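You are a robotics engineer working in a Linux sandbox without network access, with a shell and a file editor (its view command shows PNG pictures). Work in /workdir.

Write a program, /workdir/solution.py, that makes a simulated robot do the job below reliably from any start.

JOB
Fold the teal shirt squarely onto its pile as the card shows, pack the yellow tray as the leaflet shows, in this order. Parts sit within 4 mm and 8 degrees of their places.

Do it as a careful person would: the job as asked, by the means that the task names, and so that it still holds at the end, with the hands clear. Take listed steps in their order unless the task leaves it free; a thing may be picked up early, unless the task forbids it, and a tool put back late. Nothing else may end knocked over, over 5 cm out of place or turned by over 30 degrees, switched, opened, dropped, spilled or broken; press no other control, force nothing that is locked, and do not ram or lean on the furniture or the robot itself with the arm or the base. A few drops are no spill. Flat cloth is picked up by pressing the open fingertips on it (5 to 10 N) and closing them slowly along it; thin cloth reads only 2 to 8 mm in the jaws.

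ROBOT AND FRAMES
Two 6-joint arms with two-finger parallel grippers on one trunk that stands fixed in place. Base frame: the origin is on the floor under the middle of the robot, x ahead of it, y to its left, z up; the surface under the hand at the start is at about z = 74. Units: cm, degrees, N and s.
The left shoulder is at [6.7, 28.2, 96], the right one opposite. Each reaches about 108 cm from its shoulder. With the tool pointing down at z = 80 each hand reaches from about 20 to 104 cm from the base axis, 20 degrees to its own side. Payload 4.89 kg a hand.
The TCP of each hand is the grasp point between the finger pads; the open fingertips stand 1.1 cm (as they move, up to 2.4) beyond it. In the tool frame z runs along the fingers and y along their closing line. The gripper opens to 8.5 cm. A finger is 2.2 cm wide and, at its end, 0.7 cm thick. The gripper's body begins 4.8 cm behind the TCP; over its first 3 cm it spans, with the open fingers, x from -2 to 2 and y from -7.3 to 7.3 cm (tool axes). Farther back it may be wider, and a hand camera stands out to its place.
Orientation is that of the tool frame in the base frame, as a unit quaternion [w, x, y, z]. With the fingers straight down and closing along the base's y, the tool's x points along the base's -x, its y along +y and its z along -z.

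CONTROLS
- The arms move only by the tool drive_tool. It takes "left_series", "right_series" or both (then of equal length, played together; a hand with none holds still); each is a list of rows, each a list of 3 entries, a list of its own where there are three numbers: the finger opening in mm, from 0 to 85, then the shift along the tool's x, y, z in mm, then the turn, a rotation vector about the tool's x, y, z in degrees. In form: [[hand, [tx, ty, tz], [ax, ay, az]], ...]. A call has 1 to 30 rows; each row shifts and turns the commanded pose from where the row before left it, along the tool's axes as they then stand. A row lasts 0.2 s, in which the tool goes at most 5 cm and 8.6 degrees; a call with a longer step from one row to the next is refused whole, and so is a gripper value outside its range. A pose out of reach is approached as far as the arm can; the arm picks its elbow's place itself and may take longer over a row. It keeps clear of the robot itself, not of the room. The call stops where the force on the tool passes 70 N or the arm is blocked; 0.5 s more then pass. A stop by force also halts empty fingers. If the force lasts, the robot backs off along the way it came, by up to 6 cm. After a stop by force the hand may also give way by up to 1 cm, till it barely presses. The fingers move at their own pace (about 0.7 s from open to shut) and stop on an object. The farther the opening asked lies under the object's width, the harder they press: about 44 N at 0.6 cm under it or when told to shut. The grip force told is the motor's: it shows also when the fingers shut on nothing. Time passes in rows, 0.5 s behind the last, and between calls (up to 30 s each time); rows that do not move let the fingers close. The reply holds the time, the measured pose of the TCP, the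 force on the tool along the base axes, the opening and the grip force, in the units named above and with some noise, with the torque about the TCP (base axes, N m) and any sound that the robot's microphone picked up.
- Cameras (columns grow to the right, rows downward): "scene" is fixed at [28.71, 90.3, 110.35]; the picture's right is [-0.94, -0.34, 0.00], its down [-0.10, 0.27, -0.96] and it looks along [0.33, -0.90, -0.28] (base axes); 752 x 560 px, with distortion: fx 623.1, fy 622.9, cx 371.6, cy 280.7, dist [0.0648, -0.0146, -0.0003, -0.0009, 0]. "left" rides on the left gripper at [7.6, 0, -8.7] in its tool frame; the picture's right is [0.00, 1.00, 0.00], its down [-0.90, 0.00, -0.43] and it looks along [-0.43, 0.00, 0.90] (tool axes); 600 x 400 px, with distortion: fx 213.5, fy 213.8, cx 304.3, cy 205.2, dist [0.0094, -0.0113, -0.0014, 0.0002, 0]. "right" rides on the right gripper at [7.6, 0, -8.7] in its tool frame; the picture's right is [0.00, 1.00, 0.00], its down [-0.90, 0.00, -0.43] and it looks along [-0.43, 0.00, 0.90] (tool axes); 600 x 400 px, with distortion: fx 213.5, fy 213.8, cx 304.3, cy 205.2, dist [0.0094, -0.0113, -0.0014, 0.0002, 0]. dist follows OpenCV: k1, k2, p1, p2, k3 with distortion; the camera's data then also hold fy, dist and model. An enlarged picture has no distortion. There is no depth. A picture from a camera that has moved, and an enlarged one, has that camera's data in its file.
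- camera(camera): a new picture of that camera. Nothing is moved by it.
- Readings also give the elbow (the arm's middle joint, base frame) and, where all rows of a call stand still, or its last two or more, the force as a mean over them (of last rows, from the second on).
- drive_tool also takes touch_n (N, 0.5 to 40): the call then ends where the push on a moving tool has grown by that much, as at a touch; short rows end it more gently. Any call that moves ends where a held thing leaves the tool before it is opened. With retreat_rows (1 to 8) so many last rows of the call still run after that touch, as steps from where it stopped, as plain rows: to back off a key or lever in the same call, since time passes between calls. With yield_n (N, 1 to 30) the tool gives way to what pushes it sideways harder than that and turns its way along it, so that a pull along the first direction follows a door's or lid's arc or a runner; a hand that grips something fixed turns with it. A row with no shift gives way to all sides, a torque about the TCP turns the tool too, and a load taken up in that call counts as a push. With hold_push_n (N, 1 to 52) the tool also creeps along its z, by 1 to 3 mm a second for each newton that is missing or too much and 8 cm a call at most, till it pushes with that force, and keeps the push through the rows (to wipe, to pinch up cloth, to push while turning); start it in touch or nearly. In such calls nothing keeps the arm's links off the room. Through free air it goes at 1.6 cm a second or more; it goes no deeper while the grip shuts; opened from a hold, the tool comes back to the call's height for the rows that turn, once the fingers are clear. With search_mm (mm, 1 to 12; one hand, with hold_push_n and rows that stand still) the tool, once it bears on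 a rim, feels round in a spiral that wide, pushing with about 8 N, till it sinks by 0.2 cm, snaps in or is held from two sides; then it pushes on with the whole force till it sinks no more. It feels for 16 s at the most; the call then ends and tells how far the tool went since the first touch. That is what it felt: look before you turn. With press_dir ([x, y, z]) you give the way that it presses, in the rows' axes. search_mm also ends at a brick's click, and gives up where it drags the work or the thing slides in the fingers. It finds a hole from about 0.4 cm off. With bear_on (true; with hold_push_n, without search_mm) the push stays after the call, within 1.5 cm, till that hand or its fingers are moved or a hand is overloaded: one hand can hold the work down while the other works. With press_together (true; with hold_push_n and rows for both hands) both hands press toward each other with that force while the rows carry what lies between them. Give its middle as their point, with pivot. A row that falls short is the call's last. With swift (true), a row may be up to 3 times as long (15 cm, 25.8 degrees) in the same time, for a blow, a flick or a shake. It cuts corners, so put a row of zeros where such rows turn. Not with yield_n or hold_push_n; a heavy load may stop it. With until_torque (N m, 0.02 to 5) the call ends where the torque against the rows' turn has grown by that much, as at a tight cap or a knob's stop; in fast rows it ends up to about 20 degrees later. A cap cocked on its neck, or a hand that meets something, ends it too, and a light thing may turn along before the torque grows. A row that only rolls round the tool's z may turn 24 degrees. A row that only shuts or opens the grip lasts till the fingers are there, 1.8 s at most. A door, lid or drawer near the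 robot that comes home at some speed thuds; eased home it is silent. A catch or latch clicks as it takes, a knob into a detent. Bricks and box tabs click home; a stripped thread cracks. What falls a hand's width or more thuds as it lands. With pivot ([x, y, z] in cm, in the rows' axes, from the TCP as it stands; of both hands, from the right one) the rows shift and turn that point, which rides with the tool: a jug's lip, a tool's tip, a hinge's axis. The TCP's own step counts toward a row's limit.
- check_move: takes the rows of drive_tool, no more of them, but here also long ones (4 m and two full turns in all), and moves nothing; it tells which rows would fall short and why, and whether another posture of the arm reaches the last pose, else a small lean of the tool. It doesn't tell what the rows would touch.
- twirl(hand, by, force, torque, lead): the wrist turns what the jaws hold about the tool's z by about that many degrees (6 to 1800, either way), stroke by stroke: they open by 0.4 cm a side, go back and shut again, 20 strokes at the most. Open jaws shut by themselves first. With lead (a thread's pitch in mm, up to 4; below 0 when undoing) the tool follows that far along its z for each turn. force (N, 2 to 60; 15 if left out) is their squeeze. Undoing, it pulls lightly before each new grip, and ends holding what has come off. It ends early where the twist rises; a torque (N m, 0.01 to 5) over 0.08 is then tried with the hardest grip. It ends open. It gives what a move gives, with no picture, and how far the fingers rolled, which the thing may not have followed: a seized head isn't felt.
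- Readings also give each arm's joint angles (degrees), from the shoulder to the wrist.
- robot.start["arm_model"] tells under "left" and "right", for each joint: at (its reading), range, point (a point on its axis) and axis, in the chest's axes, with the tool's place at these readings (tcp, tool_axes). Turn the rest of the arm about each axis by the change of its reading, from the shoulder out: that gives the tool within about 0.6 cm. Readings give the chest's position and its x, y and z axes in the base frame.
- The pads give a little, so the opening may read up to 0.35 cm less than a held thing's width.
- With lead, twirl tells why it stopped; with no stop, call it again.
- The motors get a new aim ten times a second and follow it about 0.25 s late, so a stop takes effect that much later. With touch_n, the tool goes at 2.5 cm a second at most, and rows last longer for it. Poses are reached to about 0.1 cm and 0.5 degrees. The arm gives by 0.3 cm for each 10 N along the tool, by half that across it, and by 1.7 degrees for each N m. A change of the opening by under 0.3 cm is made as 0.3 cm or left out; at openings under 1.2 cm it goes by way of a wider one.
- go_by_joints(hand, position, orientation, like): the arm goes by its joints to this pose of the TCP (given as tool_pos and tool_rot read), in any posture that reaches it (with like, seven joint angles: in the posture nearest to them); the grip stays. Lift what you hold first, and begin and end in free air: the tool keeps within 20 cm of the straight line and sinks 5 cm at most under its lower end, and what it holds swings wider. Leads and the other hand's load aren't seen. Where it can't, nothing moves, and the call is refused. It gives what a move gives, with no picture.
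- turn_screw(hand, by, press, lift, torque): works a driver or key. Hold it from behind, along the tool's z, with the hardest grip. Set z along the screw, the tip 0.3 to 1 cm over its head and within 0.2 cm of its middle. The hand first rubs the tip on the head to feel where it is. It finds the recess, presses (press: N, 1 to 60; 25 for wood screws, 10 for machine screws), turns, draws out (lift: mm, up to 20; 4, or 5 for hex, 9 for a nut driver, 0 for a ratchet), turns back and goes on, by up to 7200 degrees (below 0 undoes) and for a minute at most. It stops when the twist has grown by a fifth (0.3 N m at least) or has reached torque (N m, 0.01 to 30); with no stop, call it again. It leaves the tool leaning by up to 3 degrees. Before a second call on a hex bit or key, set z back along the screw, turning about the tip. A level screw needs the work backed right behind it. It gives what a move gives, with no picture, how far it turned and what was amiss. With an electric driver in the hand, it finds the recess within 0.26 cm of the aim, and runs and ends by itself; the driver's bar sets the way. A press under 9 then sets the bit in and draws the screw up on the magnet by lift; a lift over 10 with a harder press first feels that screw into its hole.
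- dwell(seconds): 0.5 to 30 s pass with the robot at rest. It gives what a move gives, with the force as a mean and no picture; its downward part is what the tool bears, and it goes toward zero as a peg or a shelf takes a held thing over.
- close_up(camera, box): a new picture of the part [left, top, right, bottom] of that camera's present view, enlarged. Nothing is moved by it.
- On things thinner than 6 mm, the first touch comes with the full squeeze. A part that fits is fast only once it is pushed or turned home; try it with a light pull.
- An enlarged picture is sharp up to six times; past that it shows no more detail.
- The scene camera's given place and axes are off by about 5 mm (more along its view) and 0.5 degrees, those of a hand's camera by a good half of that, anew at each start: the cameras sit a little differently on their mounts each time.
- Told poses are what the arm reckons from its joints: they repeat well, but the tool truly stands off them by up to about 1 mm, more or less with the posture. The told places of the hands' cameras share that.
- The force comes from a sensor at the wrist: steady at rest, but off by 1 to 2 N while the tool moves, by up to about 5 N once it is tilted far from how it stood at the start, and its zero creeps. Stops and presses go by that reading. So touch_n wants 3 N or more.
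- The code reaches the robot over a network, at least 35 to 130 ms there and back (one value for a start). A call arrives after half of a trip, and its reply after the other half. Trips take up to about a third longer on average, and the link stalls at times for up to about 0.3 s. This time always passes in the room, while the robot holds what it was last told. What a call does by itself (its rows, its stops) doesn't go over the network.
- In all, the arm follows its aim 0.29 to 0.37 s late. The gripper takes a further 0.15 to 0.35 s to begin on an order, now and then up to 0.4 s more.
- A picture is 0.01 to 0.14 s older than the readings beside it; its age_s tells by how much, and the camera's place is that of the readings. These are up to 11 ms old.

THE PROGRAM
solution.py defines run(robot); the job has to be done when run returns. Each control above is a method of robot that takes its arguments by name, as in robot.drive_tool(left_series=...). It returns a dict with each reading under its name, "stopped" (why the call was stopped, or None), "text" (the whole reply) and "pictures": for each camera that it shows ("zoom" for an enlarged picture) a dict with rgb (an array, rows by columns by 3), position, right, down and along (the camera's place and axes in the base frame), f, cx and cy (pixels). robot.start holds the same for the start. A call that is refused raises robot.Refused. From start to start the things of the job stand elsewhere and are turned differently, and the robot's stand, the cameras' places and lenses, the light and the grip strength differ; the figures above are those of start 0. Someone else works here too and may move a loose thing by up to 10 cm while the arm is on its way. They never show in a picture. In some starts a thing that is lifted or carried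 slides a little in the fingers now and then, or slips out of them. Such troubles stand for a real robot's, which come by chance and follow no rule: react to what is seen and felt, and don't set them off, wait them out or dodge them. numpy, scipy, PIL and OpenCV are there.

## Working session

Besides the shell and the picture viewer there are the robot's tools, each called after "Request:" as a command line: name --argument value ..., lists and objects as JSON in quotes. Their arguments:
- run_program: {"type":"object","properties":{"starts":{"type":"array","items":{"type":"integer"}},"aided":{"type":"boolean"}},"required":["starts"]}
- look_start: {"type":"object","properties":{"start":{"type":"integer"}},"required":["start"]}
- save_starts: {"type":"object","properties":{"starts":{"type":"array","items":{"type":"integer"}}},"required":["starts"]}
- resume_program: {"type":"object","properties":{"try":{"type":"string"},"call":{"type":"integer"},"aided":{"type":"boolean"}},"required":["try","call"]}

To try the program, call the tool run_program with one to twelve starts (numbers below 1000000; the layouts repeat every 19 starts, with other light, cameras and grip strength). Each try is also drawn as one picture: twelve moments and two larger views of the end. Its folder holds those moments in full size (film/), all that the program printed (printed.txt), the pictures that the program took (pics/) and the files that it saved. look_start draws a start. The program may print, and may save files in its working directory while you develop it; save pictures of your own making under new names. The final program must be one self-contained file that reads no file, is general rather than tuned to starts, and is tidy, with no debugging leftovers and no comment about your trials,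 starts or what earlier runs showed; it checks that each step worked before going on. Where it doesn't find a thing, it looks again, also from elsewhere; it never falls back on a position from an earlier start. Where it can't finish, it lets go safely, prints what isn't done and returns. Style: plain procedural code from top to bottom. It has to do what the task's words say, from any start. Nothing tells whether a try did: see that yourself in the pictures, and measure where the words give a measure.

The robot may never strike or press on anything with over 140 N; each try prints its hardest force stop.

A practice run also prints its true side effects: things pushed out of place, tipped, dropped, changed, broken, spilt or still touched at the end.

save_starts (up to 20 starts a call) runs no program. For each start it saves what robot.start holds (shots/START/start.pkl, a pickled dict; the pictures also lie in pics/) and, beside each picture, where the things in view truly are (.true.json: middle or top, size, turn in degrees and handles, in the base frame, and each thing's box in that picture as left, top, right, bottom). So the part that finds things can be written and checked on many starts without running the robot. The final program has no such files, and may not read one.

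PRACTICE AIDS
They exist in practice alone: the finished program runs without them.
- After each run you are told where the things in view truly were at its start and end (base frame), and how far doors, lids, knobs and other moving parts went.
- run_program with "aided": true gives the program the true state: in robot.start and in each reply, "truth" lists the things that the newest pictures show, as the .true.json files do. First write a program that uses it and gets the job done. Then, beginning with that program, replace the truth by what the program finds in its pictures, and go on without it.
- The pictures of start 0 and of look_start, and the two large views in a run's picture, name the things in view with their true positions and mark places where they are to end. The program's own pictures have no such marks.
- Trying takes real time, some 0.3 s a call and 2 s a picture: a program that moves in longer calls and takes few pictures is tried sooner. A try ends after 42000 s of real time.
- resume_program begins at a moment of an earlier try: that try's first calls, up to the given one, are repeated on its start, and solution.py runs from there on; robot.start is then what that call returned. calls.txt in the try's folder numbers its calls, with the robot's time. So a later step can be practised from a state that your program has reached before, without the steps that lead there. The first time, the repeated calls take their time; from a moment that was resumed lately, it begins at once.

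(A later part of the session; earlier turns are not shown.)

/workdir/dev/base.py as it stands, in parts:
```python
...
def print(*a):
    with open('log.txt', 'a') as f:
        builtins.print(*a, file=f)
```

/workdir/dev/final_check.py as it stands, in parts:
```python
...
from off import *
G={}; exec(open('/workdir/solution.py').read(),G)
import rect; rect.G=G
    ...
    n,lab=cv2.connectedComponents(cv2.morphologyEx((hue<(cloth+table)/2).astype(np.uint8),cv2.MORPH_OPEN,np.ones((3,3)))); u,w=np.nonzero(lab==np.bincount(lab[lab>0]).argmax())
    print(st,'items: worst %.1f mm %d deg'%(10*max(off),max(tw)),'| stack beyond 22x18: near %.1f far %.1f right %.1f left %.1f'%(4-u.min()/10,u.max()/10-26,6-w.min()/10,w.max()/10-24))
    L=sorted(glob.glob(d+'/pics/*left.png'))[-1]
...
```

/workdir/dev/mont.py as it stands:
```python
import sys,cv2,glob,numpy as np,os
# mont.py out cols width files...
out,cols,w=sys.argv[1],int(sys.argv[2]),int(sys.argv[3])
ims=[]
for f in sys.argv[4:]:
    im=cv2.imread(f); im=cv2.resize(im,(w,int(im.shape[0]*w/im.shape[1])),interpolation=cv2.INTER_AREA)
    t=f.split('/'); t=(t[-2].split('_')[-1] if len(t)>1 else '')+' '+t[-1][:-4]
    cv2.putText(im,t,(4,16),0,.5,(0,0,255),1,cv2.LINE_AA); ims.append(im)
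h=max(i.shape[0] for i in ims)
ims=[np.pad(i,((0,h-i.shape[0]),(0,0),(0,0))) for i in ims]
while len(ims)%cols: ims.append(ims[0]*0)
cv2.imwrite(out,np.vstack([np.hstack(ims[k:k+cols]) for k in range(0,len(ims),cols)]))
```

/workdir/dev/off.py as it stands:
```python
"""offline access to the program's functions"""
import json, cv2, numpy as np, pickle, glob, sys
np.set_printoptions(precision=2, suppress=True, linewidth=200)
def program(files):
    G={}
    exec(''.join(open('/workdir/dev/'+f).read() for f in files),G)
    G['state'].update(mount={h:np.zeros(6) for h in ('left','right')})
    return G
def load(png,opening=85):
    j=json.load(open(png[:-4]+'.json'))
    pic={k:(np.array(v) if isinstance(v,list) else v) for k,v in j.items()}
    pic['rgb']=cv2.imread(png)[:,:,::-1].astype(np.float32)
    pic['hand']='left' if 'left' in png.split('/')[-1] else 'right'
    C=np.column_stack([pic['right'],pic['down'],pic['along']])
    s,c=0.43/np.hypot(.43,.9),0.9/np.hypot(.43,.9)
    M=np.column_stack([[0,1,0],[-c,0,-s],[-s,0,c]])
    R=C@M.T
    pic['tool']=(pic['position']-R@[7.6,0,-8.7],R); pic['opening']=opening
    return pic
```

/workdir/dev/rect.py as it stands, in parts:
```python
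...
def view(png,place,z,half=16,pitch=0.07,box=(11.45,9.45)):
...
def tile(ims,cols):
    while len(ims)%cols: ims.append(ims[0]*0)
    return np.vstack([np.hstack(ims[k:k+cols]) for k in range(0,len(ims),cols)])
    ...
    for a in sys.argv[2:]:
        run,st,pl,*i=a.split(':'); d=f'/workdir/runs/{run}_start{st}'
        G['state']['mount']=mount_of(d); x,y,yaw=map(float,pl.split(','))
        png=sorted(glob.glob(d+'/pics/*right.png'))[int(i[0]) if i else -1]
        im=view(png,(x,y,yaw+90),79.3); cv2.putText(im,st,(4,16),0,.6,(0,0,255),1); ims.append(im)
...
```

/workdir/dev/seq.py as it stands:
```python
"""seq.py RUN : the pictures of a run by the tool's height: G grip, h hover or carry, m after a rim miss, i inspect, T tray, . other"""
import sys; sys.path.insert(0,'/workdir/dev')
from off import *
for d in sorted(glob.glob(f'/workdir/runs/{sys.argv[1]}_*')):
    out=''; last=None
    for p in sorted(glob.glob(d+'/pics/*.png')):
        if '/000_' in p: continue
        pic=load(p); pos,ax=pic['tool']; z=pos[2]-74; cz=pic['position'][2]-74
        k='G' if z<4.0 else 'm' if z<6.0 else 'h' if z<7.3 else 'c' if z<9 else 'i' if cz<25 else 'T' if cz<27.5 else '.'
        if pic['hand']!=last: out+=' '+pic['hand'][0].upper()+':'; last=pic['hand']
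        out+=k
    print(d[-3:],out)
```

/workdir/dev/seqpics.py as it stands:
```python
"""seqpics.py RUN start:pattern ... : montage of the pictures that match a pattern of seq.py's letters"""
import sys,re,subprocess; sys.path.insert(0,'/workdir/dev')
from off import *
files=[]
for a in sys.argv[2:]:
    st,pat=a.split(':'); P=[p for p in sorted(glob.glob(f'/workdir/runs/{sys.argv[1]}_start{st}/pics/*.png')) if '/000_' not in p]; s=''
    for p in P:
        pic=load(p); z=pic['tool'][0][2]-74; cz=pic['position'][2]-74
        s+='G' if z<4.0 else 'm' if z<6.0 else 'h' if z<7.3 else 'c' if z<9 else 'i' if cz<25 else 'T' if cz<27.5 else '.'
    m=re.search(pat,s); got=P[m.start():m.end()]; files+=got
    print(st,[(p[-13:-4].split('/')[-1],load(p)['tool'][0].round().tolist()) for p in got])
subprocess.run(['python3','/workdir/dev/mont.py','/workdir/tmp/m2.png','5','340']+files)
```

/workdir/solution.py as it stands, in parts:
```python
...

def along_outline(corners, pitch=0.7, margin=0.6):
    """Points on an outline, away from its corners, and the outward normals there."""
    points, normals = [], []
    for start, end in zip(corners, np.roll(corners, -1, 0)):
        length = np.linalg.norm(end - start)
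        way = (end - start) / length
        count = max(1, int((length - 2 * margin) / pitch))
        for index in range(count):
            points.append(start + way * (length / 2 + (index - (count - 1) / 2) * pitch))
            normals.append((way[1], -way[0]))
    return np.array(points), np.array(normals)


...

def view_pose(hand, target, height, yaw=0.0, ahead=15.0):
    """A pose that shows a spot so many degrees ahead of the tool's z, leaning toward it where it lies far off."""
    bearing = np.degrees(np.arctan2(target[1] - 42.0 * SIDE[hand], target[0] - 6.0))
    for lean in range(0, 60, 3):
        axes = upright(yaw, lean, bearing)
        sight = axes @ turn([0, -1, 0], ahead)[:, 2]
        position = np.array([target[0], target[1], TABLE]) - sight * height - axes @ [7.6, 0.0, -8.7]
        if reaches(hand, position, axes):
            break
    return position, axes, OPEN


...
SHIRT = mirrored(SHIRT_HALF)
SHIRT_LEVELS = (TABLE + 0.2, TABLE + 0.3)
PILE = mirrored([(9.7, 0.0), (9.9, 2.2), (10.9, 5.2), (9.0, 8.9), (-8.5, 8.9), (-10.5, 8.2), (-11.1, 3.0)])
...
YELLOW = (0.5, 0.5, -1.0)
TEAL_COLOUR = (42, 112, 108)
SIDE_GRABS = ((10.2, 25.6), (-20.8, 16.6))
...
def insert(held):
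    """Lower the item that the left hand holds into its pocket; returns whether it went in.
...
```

View /workdir/tmp/m.png

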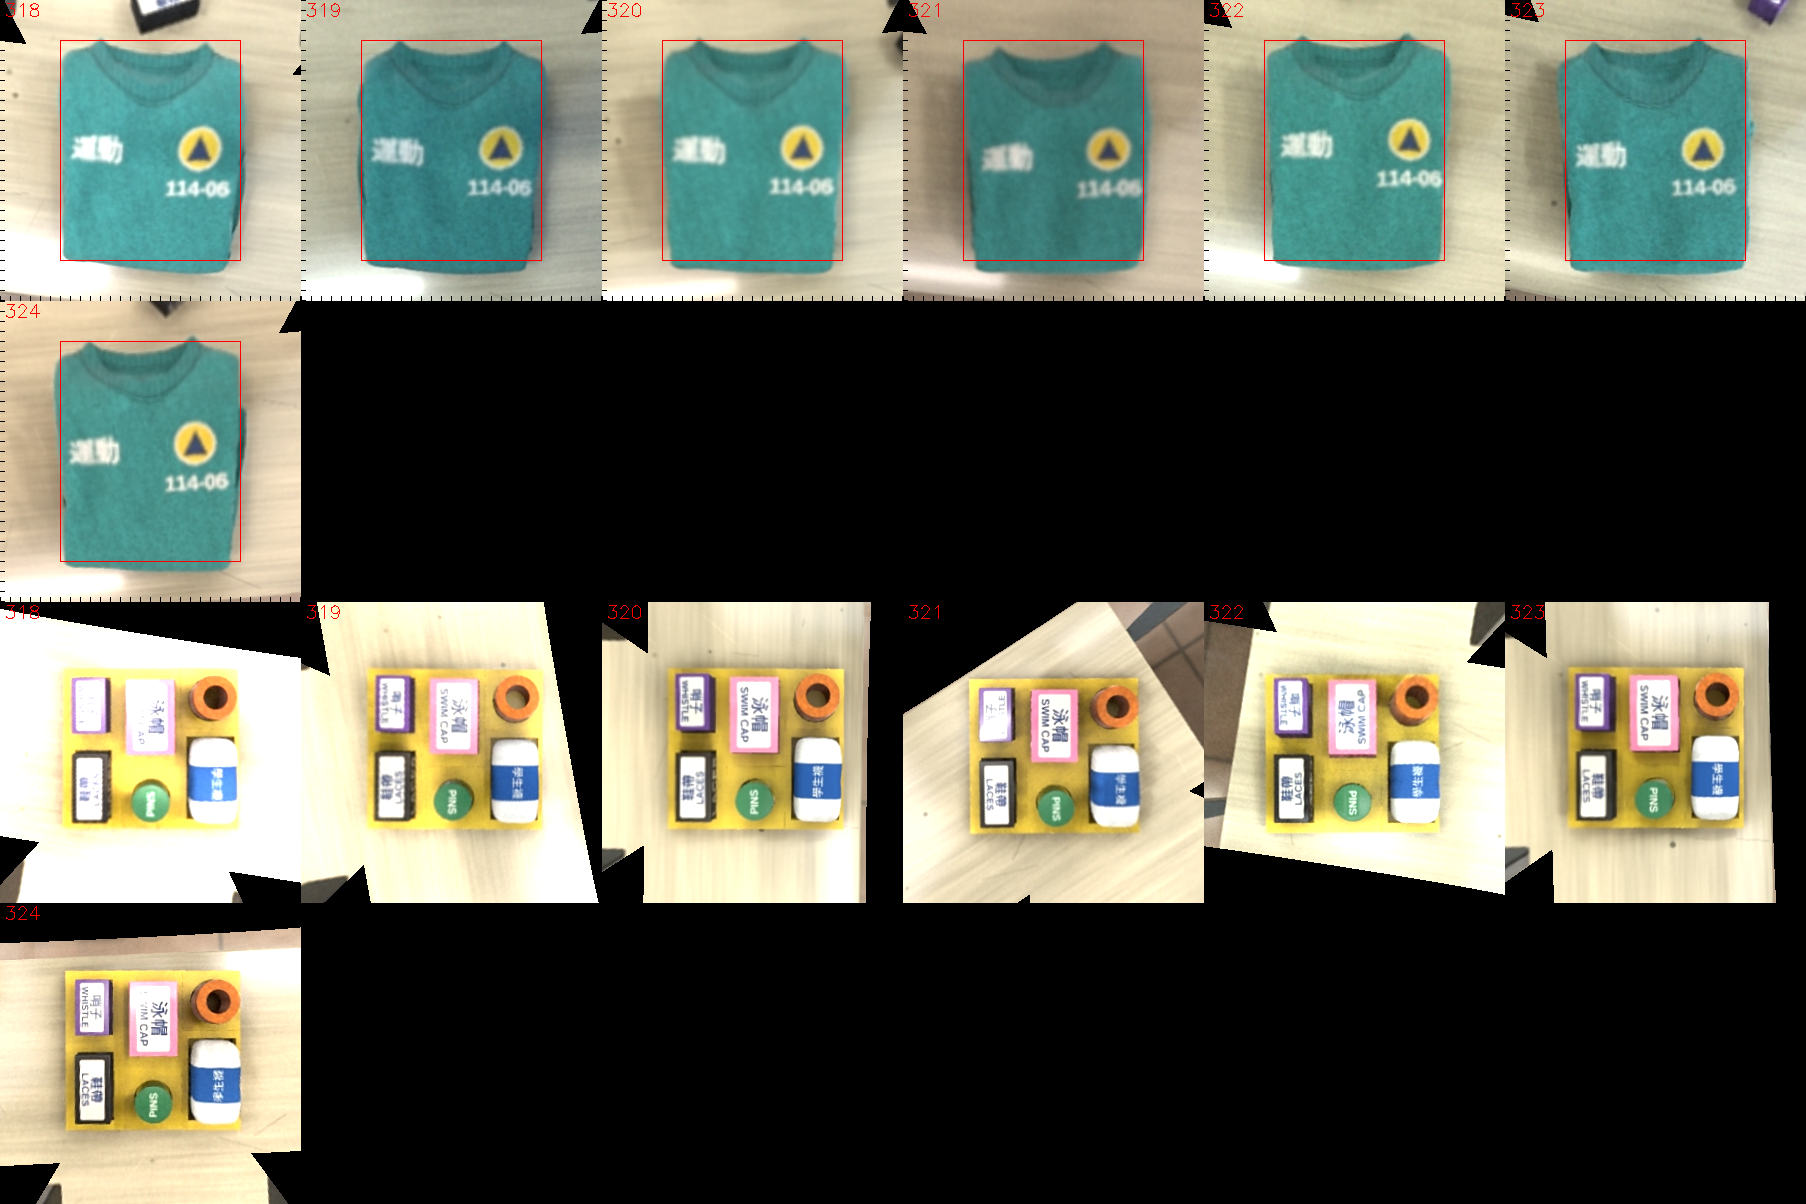

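```bash
cd /workdir; python3 - <<'EOF'
import json,glob
for f in sorted(glob.glob('shots/*/pics/*.true.json')+glob.glob('shots/*/*.true.json')+glob.glob('pics/*.true.json'))[:40]:
    t=json.load(open(f)); t=t if isinstance(t,list) else t.get('things',t)
    p=[x for x in t if 'folded' in x.get('name','')]
    if p: print(f,p); break
EOF
cat > dev/pile_check.py <<'EOF'
import sys,re; sys.path.insert(0,'/workdir/dev')
from off import *
G={}; exec(open('/workdir/solution.py').read(),G)
import rect; rect.G=G
ims=[];ims2=[]
for run,st,pile in (('042',318,(66.8,-41.0,-83)),('041',312,(67.7,-39.6,-87)),('041',313,(66.5,-44.4,-82)),('041',311,(56.3,-50.5,-95)),('041',317,(53.8,-36.3,-68)),('041',316,(56.6,-36.4,-93))):
    d=f'/workdir/runs/{run}_start{st}'; pile=np.add(pile,[0,0,90])
    G['state'].update(mount={h:np.zeros(6) for h in ('left','right')})
    R=[p for p in sorted(glob.glob(d+'/pics/*right.png')) if '/000_' not in p]
    pics=[load(p) for p in R[:5]]
    place,m=G['search'](pics[0],[(G['SHIRT'],G['TEAL_COLOUR'])],74.0,(68,-8),(26.,30.),range(-21,22,3),0.6)
    G['fit'](pics,G['TEAL'],G['along_outline'](G['SHIRT']),G['SHIRT_LEVELS'],place,(2.,1.2,1.),True)
    V=[p for p in R if 108<load(p)['position'][2]<118 and np.linalg.norm(G['view_pose']('right',pile,41.0)[0][:2]-load(p)['tool'][0][:2])<4]
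    for png,z,out in ((V[0],77.3,ims),(V[-1],79.3,ims2)):
        im=rect.view(png,pile,z,half=15,pitch=0.1,box=(11,9)); cv2.putText(im,str(st),(4,16),0,.6,(0,0,255),1); out.append(im)
        pts=G['grid'](pile,15,15,z,0.1); hue=G['tones'](np.nan_to_num(G['sample'](load(png),pts)))[...,1]
        cloth,table=np.median(hue[120:180,120:180]),np.median(np.r_[hue[:,:20].ravel(),hue[:,-20:].ravel()])
        n,lab=cv2.connectedComponents(cv2.morphologyEx((hue<(cloth+table)/2).astype(np.uint8),cv2.MORPH_OPEN,np.ones((3,3)))); u,w=np.nonzero(lab==np.bincount(lab[lab>0]).argmax())
        print(st,z,'near %.1f far %.1f right %.1f left %.1f'%(4-u.min()/10,u.max()/10-26,6-w.min()/10,w.max()/10-24),'eye',((load(png)['position']-np.r_[pile[:2],74])@G['turn'](G['UP'],pile[2])).round(1))
cv2.imwrite('/workdir/tmp/m.png',rect.tile(ims+ims2,6))
EOF
python3 dev/pile_check.py
```

```text
shots/1/pics/000_left.true.json [{'name': 'folded sports shirt', 'centre': [67.0, -51.0, 77.1], 'size': [18.9, 22.9, 2.1], 'yaw': -94.0, 'tilt': 0, 'foot_top_z': [76.1, 78.2], 'box': [-48, 182, -7, 267]}, {'name': 'folded sports shirt', 'centre': [66.8, -51.0, 75.0], 'size': [18.9, 22.9, 2.1], 'yaw': -97.0, 'tilt': 0, 'foot_top_z': [73.8, 76.2], 'box': [-47, 169, 2, 258]}]
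318 77.3 near 0.6 far -0.6 right -0.2 left 0.1 eye [-10.6  -1.8  40.7]
318 79.3 near 1.2 far -0.2 right 0.3 left 0.0 eye [-10.8   1.5  38.7]
312 77.3 near 0.6 far -0.5 right -0.3 left 0.0 eye [-11.4   1.2  40.5]
312 79.3 near 1.1 far -0.2 right 0.3 left 0.5 eye [-11.    0.7  38.7]
313 77.3 near 0.7 far -0.7 right -0.2 left 0.0 eye [-11.    2.4  40.6]
313 79.3 near 1.1 far -0.6 right 0.5 left 0.5 eye [-11.1   1.6  38.7]
311 77.3 near 0.6 far -0.6 right -0.2 left 0.0 eye [-9.8  0.6 40.7]
311 79.3 near 1.1 far -0.3 right 0.6 left 0.4 eye [-11.   -0.8  38.7]
317 77.3 near 0.7 far -0.6 right -0.1 left -0.1 eye [-12.2   1.9  40.7]
317 79.3 near 1.0 far 0.3 right 0.8 left 0.2 eye [-10.1   4.   38.7]
316 77.3 near 0.5 far -0.6 right -0.2 left 0.0 eye [-9.8 -3.3 40.6]
316 79.3 near 0.6 far -0.1 right 0.5 left -0.2 eye [-10.8  -0.3  38.8]
```

View /workdir/tmp/m.png

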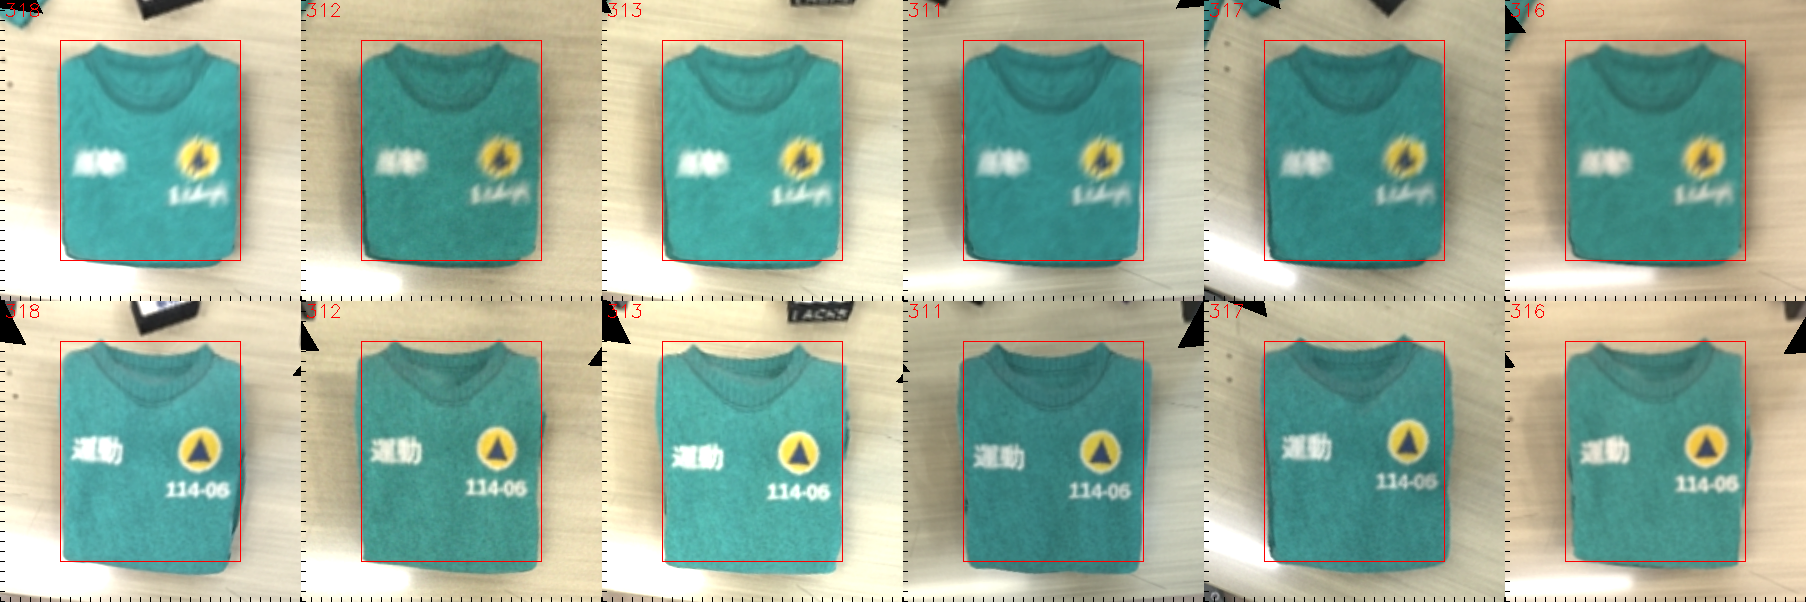

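```bash
cd /workdir; find . -name '*zoom*.png' | head; find . -iname '*leaf*' | head; ls pics | head -20; ls dev | tr '\n' ' '; python3 - <<'EOF'
import json
t=json.load(open('shots/1/pics/000_scene.true.json')); t=t if isinstance(t,list) else t.get('things',t)
for x in t:
    if 'shirt' not in x['name']: print({k:v for k,v in x.items() if k!='box'})
EOF
```

```text
./runs/002_start0/pics/001_zoom.png
./runs/003_start1/pics/001_zoom.png
./runs/003_start1/pics/003_zoom.png
base.py cal266.py clean.sh cloth0.py d.py dbg.py e1.py e2.py e3.py e4.py e5.py e6.py e7.py f0.py f1.py final_check.py fold.py fp.py fv.py height.py k.py kin.py lg.py mk.sh mkstack.py mkturn.py mock.py mont.py off.py ov.py packet.py pics.py pile_check.py rect.py rect2.py reg.py s1_core.py s1_core_v2.py s1_core_v3.py s2_shirt.py s2_shirt_v4.py s3_tray.py s3_tray_v1.py s3_tray_v2.py s3_tray_v3.py s3a.py s4_run.py seq.py seqpics.py stack.py t_back.py t_fence.py t_rim.py t_roll.py t_run1.py t_run2.py t_run3.py t_shirt.py t_stack.py t_tray.py t_turn.py tab.py tin.py v.py view.py zoom.py {'name': 'sports tray', 'centre': [60.8, 18.5, 74.6], 'size': [17.0, 18.6, 1.3], 'yaw': 177.0, 'tilt': 0, 'foot_top_z': [74.0, 75.3]}
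{'name': 'sock roll', 'centre': [78.6, 25.8, 75.7], 'size': [8.2, 4.6, 3.4], 'yaw': 139.0, 'tilt': 0, 'foot_top_z': [74.0, 77.4]}
{'name': 'wristband', 'centre': [93.9, 32.2, 75.6], 'size': [4.4, 4.4, 3.2], 'yaw': 142.0, 'tilt': 0, 'foot_top_z': [74.0, 77.2]}
{'name': 'pin tin', 'centre': [93.0, 18.5, 75.3], 'size': [3.8, 3.8, 2.6], 'yaw': 49.0, 'tilt': 0, 'foot_top_z': [74.0, 76.6]}
{'name': 'swim cap box', 'centre': [72.1, 36.7, 75.3], 'size': [7.5, 4.8, 2.6], 'yaw': -55.0, 'tilt': 0, 'foot_top_z': [74.0, 76.6]}
{'name': 'lace packet', 'centre': [86.5, -55.6, 75.2], 'size': [7.0, 3.6, 2.4], 'yaw': -51.0, 'tilt': 0, 'foot_top_z': [74.0, 76.4]}
{'name': 'whistle box', 'centre': [89.7, -39.7, 75.3], 'size': [5.6, 3.4, 2.6], 'yaw': 68.0, 'tilt': 0, 'foot_top_z': [74.0, 76.6]}
```

```bash
cd /workdir; python3 dev/mont.py tmp/m.png 2 900 runs/003_start1/pics/001_zoom.png runs/003_start1/pics/003_zoom.png
```

```text
(no output)
```

View /workdir/tmp/m.png

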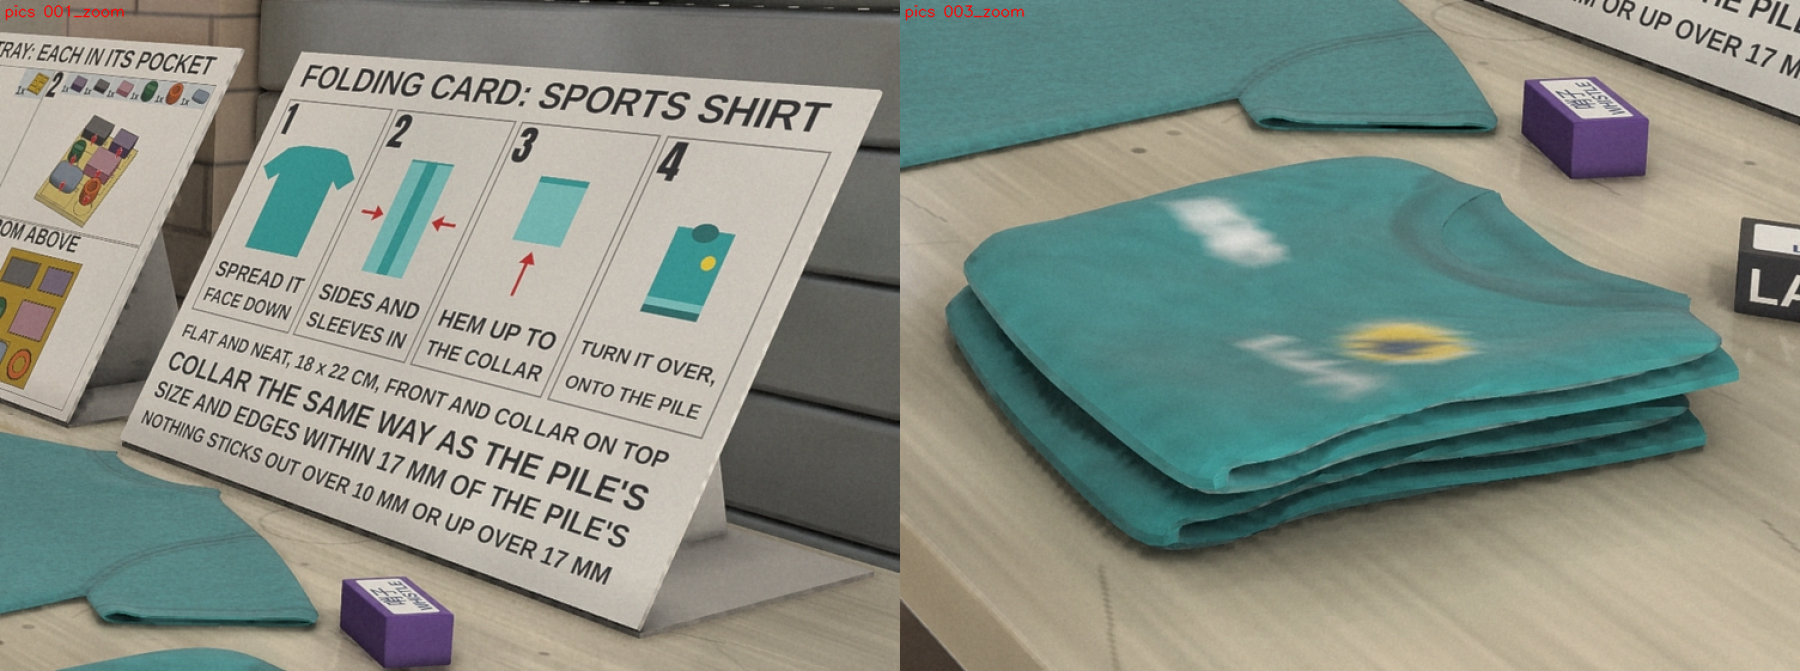

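View /workdir/runs/002_start0/pics/001_zoom.png

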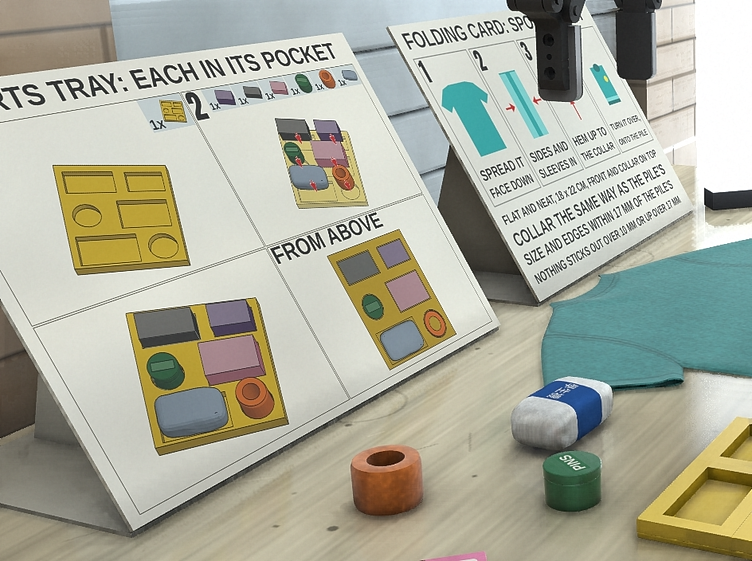

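```bash
cd /workdir; python3 dev/seqpics.py 042 319:ihTii 322:ihTii 324:ihTii '320:(?<=TTihGcTTih)GcTih(?=GcTT$)' 324:mmcTi; cp tmp/m2.png tmp/m4.png; python3 dev/seqpics.py 041 '314:(?<=TihGcTTih)GcTih(?=GcTTihGcTTihGcTTihGT)' 307:GcmmT; python3 -c "
import cv2,numpy as np
cv2.imwrite('tmp/m2.png',np.vstack([cv2.imread('tmp/m4.png'),cv2.imread('tmp/m2.png')]))"
```

```text
319 [('219_left', [89.0, 31.0, 89.0]), ('221_left', [83.0, 32.0, 81.0]), ('224_left', [62.0, 32.0, 92.0]), ('226_left', [89.0, 32.0, 89.0]), ('228_left', [88.0, 25.0, 89.0])]
322 [('170_left', [88.0, 3.0, 90.0]), ('172_left', [82.0, 3.0, 81.0]), ('175_left', [66.0, 37.0, 92.0]), ('177_left', [88.0, 3.0, 89.0]), ('180_left', [85.0, -1.0, 89.0])]
324 [('203_right', [93.0, -55.0, 89.0]), ('205_right', [87.0, -56.0, 81.0]), ('209_left', [65.0, 19.0, 92.0]), ('212_right', [93.0, -55.0, 89.0]), ('215_right', [96.0, -50.0, 90.0])]
320 [('288_left', [96.0, 34.0, 77.0]), ('290_left', [94.0, 37.0, 82.0]), ('296_left', [71.0, 33.0, 92.0]), ('298_left', [98.0, 37.0, 90.0]), ('300_left', [94.0, 37.0, 81.0])]
324 [('313_left', [66.0, 18.0, 79.0]), ('317_left', [66.0, 18.0, 79.0]), ('319_left', [77.0, 12.0, 82.0]), ('324_left', [65.0, 18.0, 92.0]), ('326_left', [84.0, 12.0, 89.0])]
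314 [('229_left', [96.0, 31.0, 77.0]), ('231_left', [92.0, 31.0, 82.0]), ('236_left', [72.0, 31.0, 92.0]), ('238_left', [97.0, 31.0, 90.0]), ('240_left', [92.0, 31.0, 81.0])]
307 [('155_left', [82.0, 3.0, 77.0]), ('158_left', [58.0, 46.0, 82.0]), ('163_left', [58.0, 47.0, 80.0]), ('167_left', [58.0, 47.0, 79.0]), ('176_left', [60.0, 39.0, 92.0])]
```

View /workdir/tmp/m2.png

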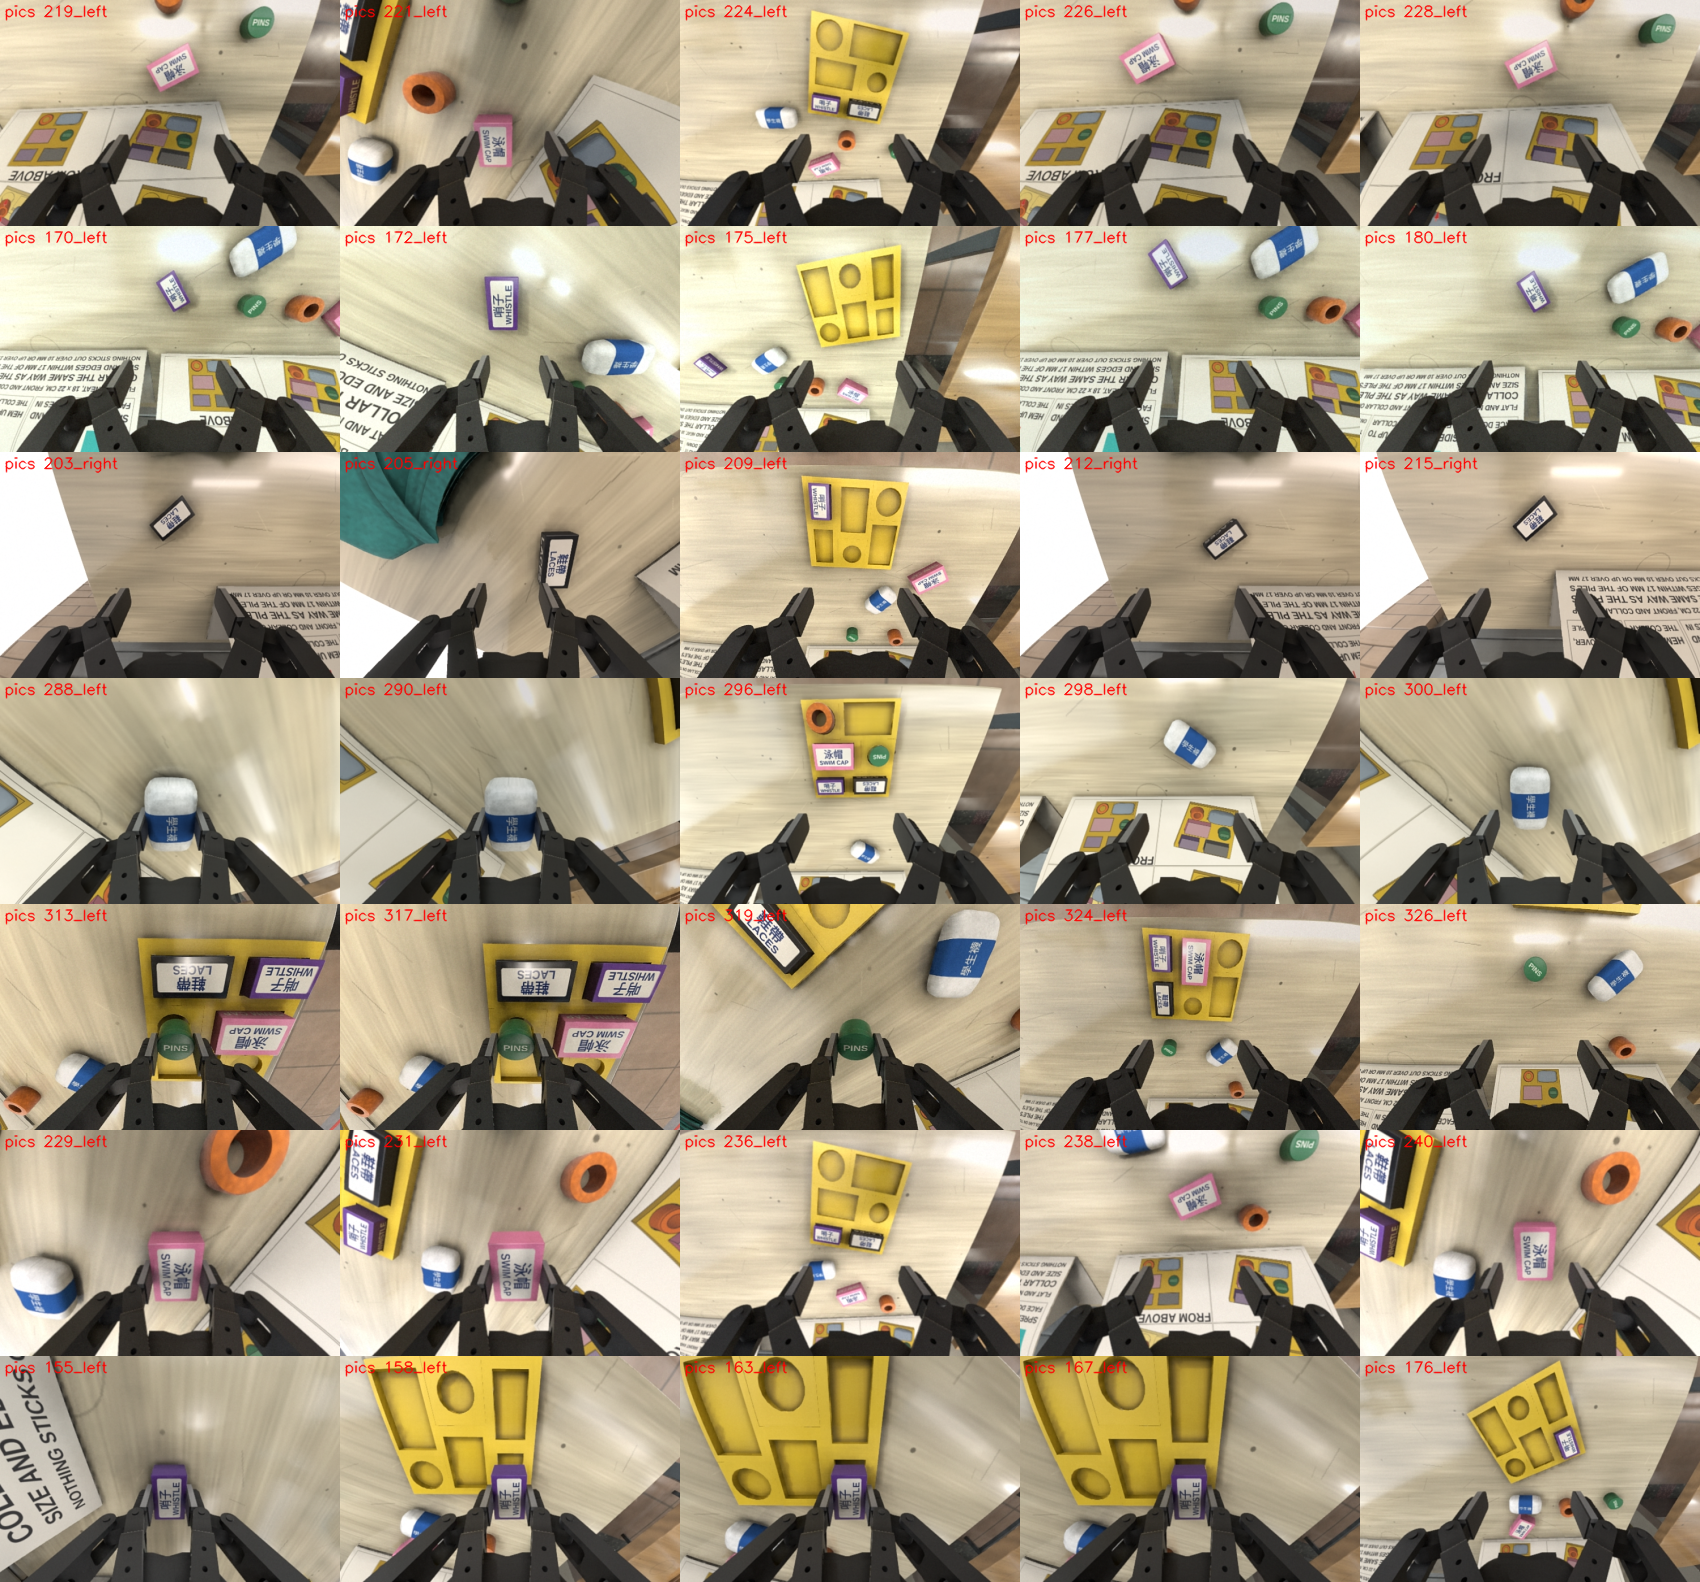

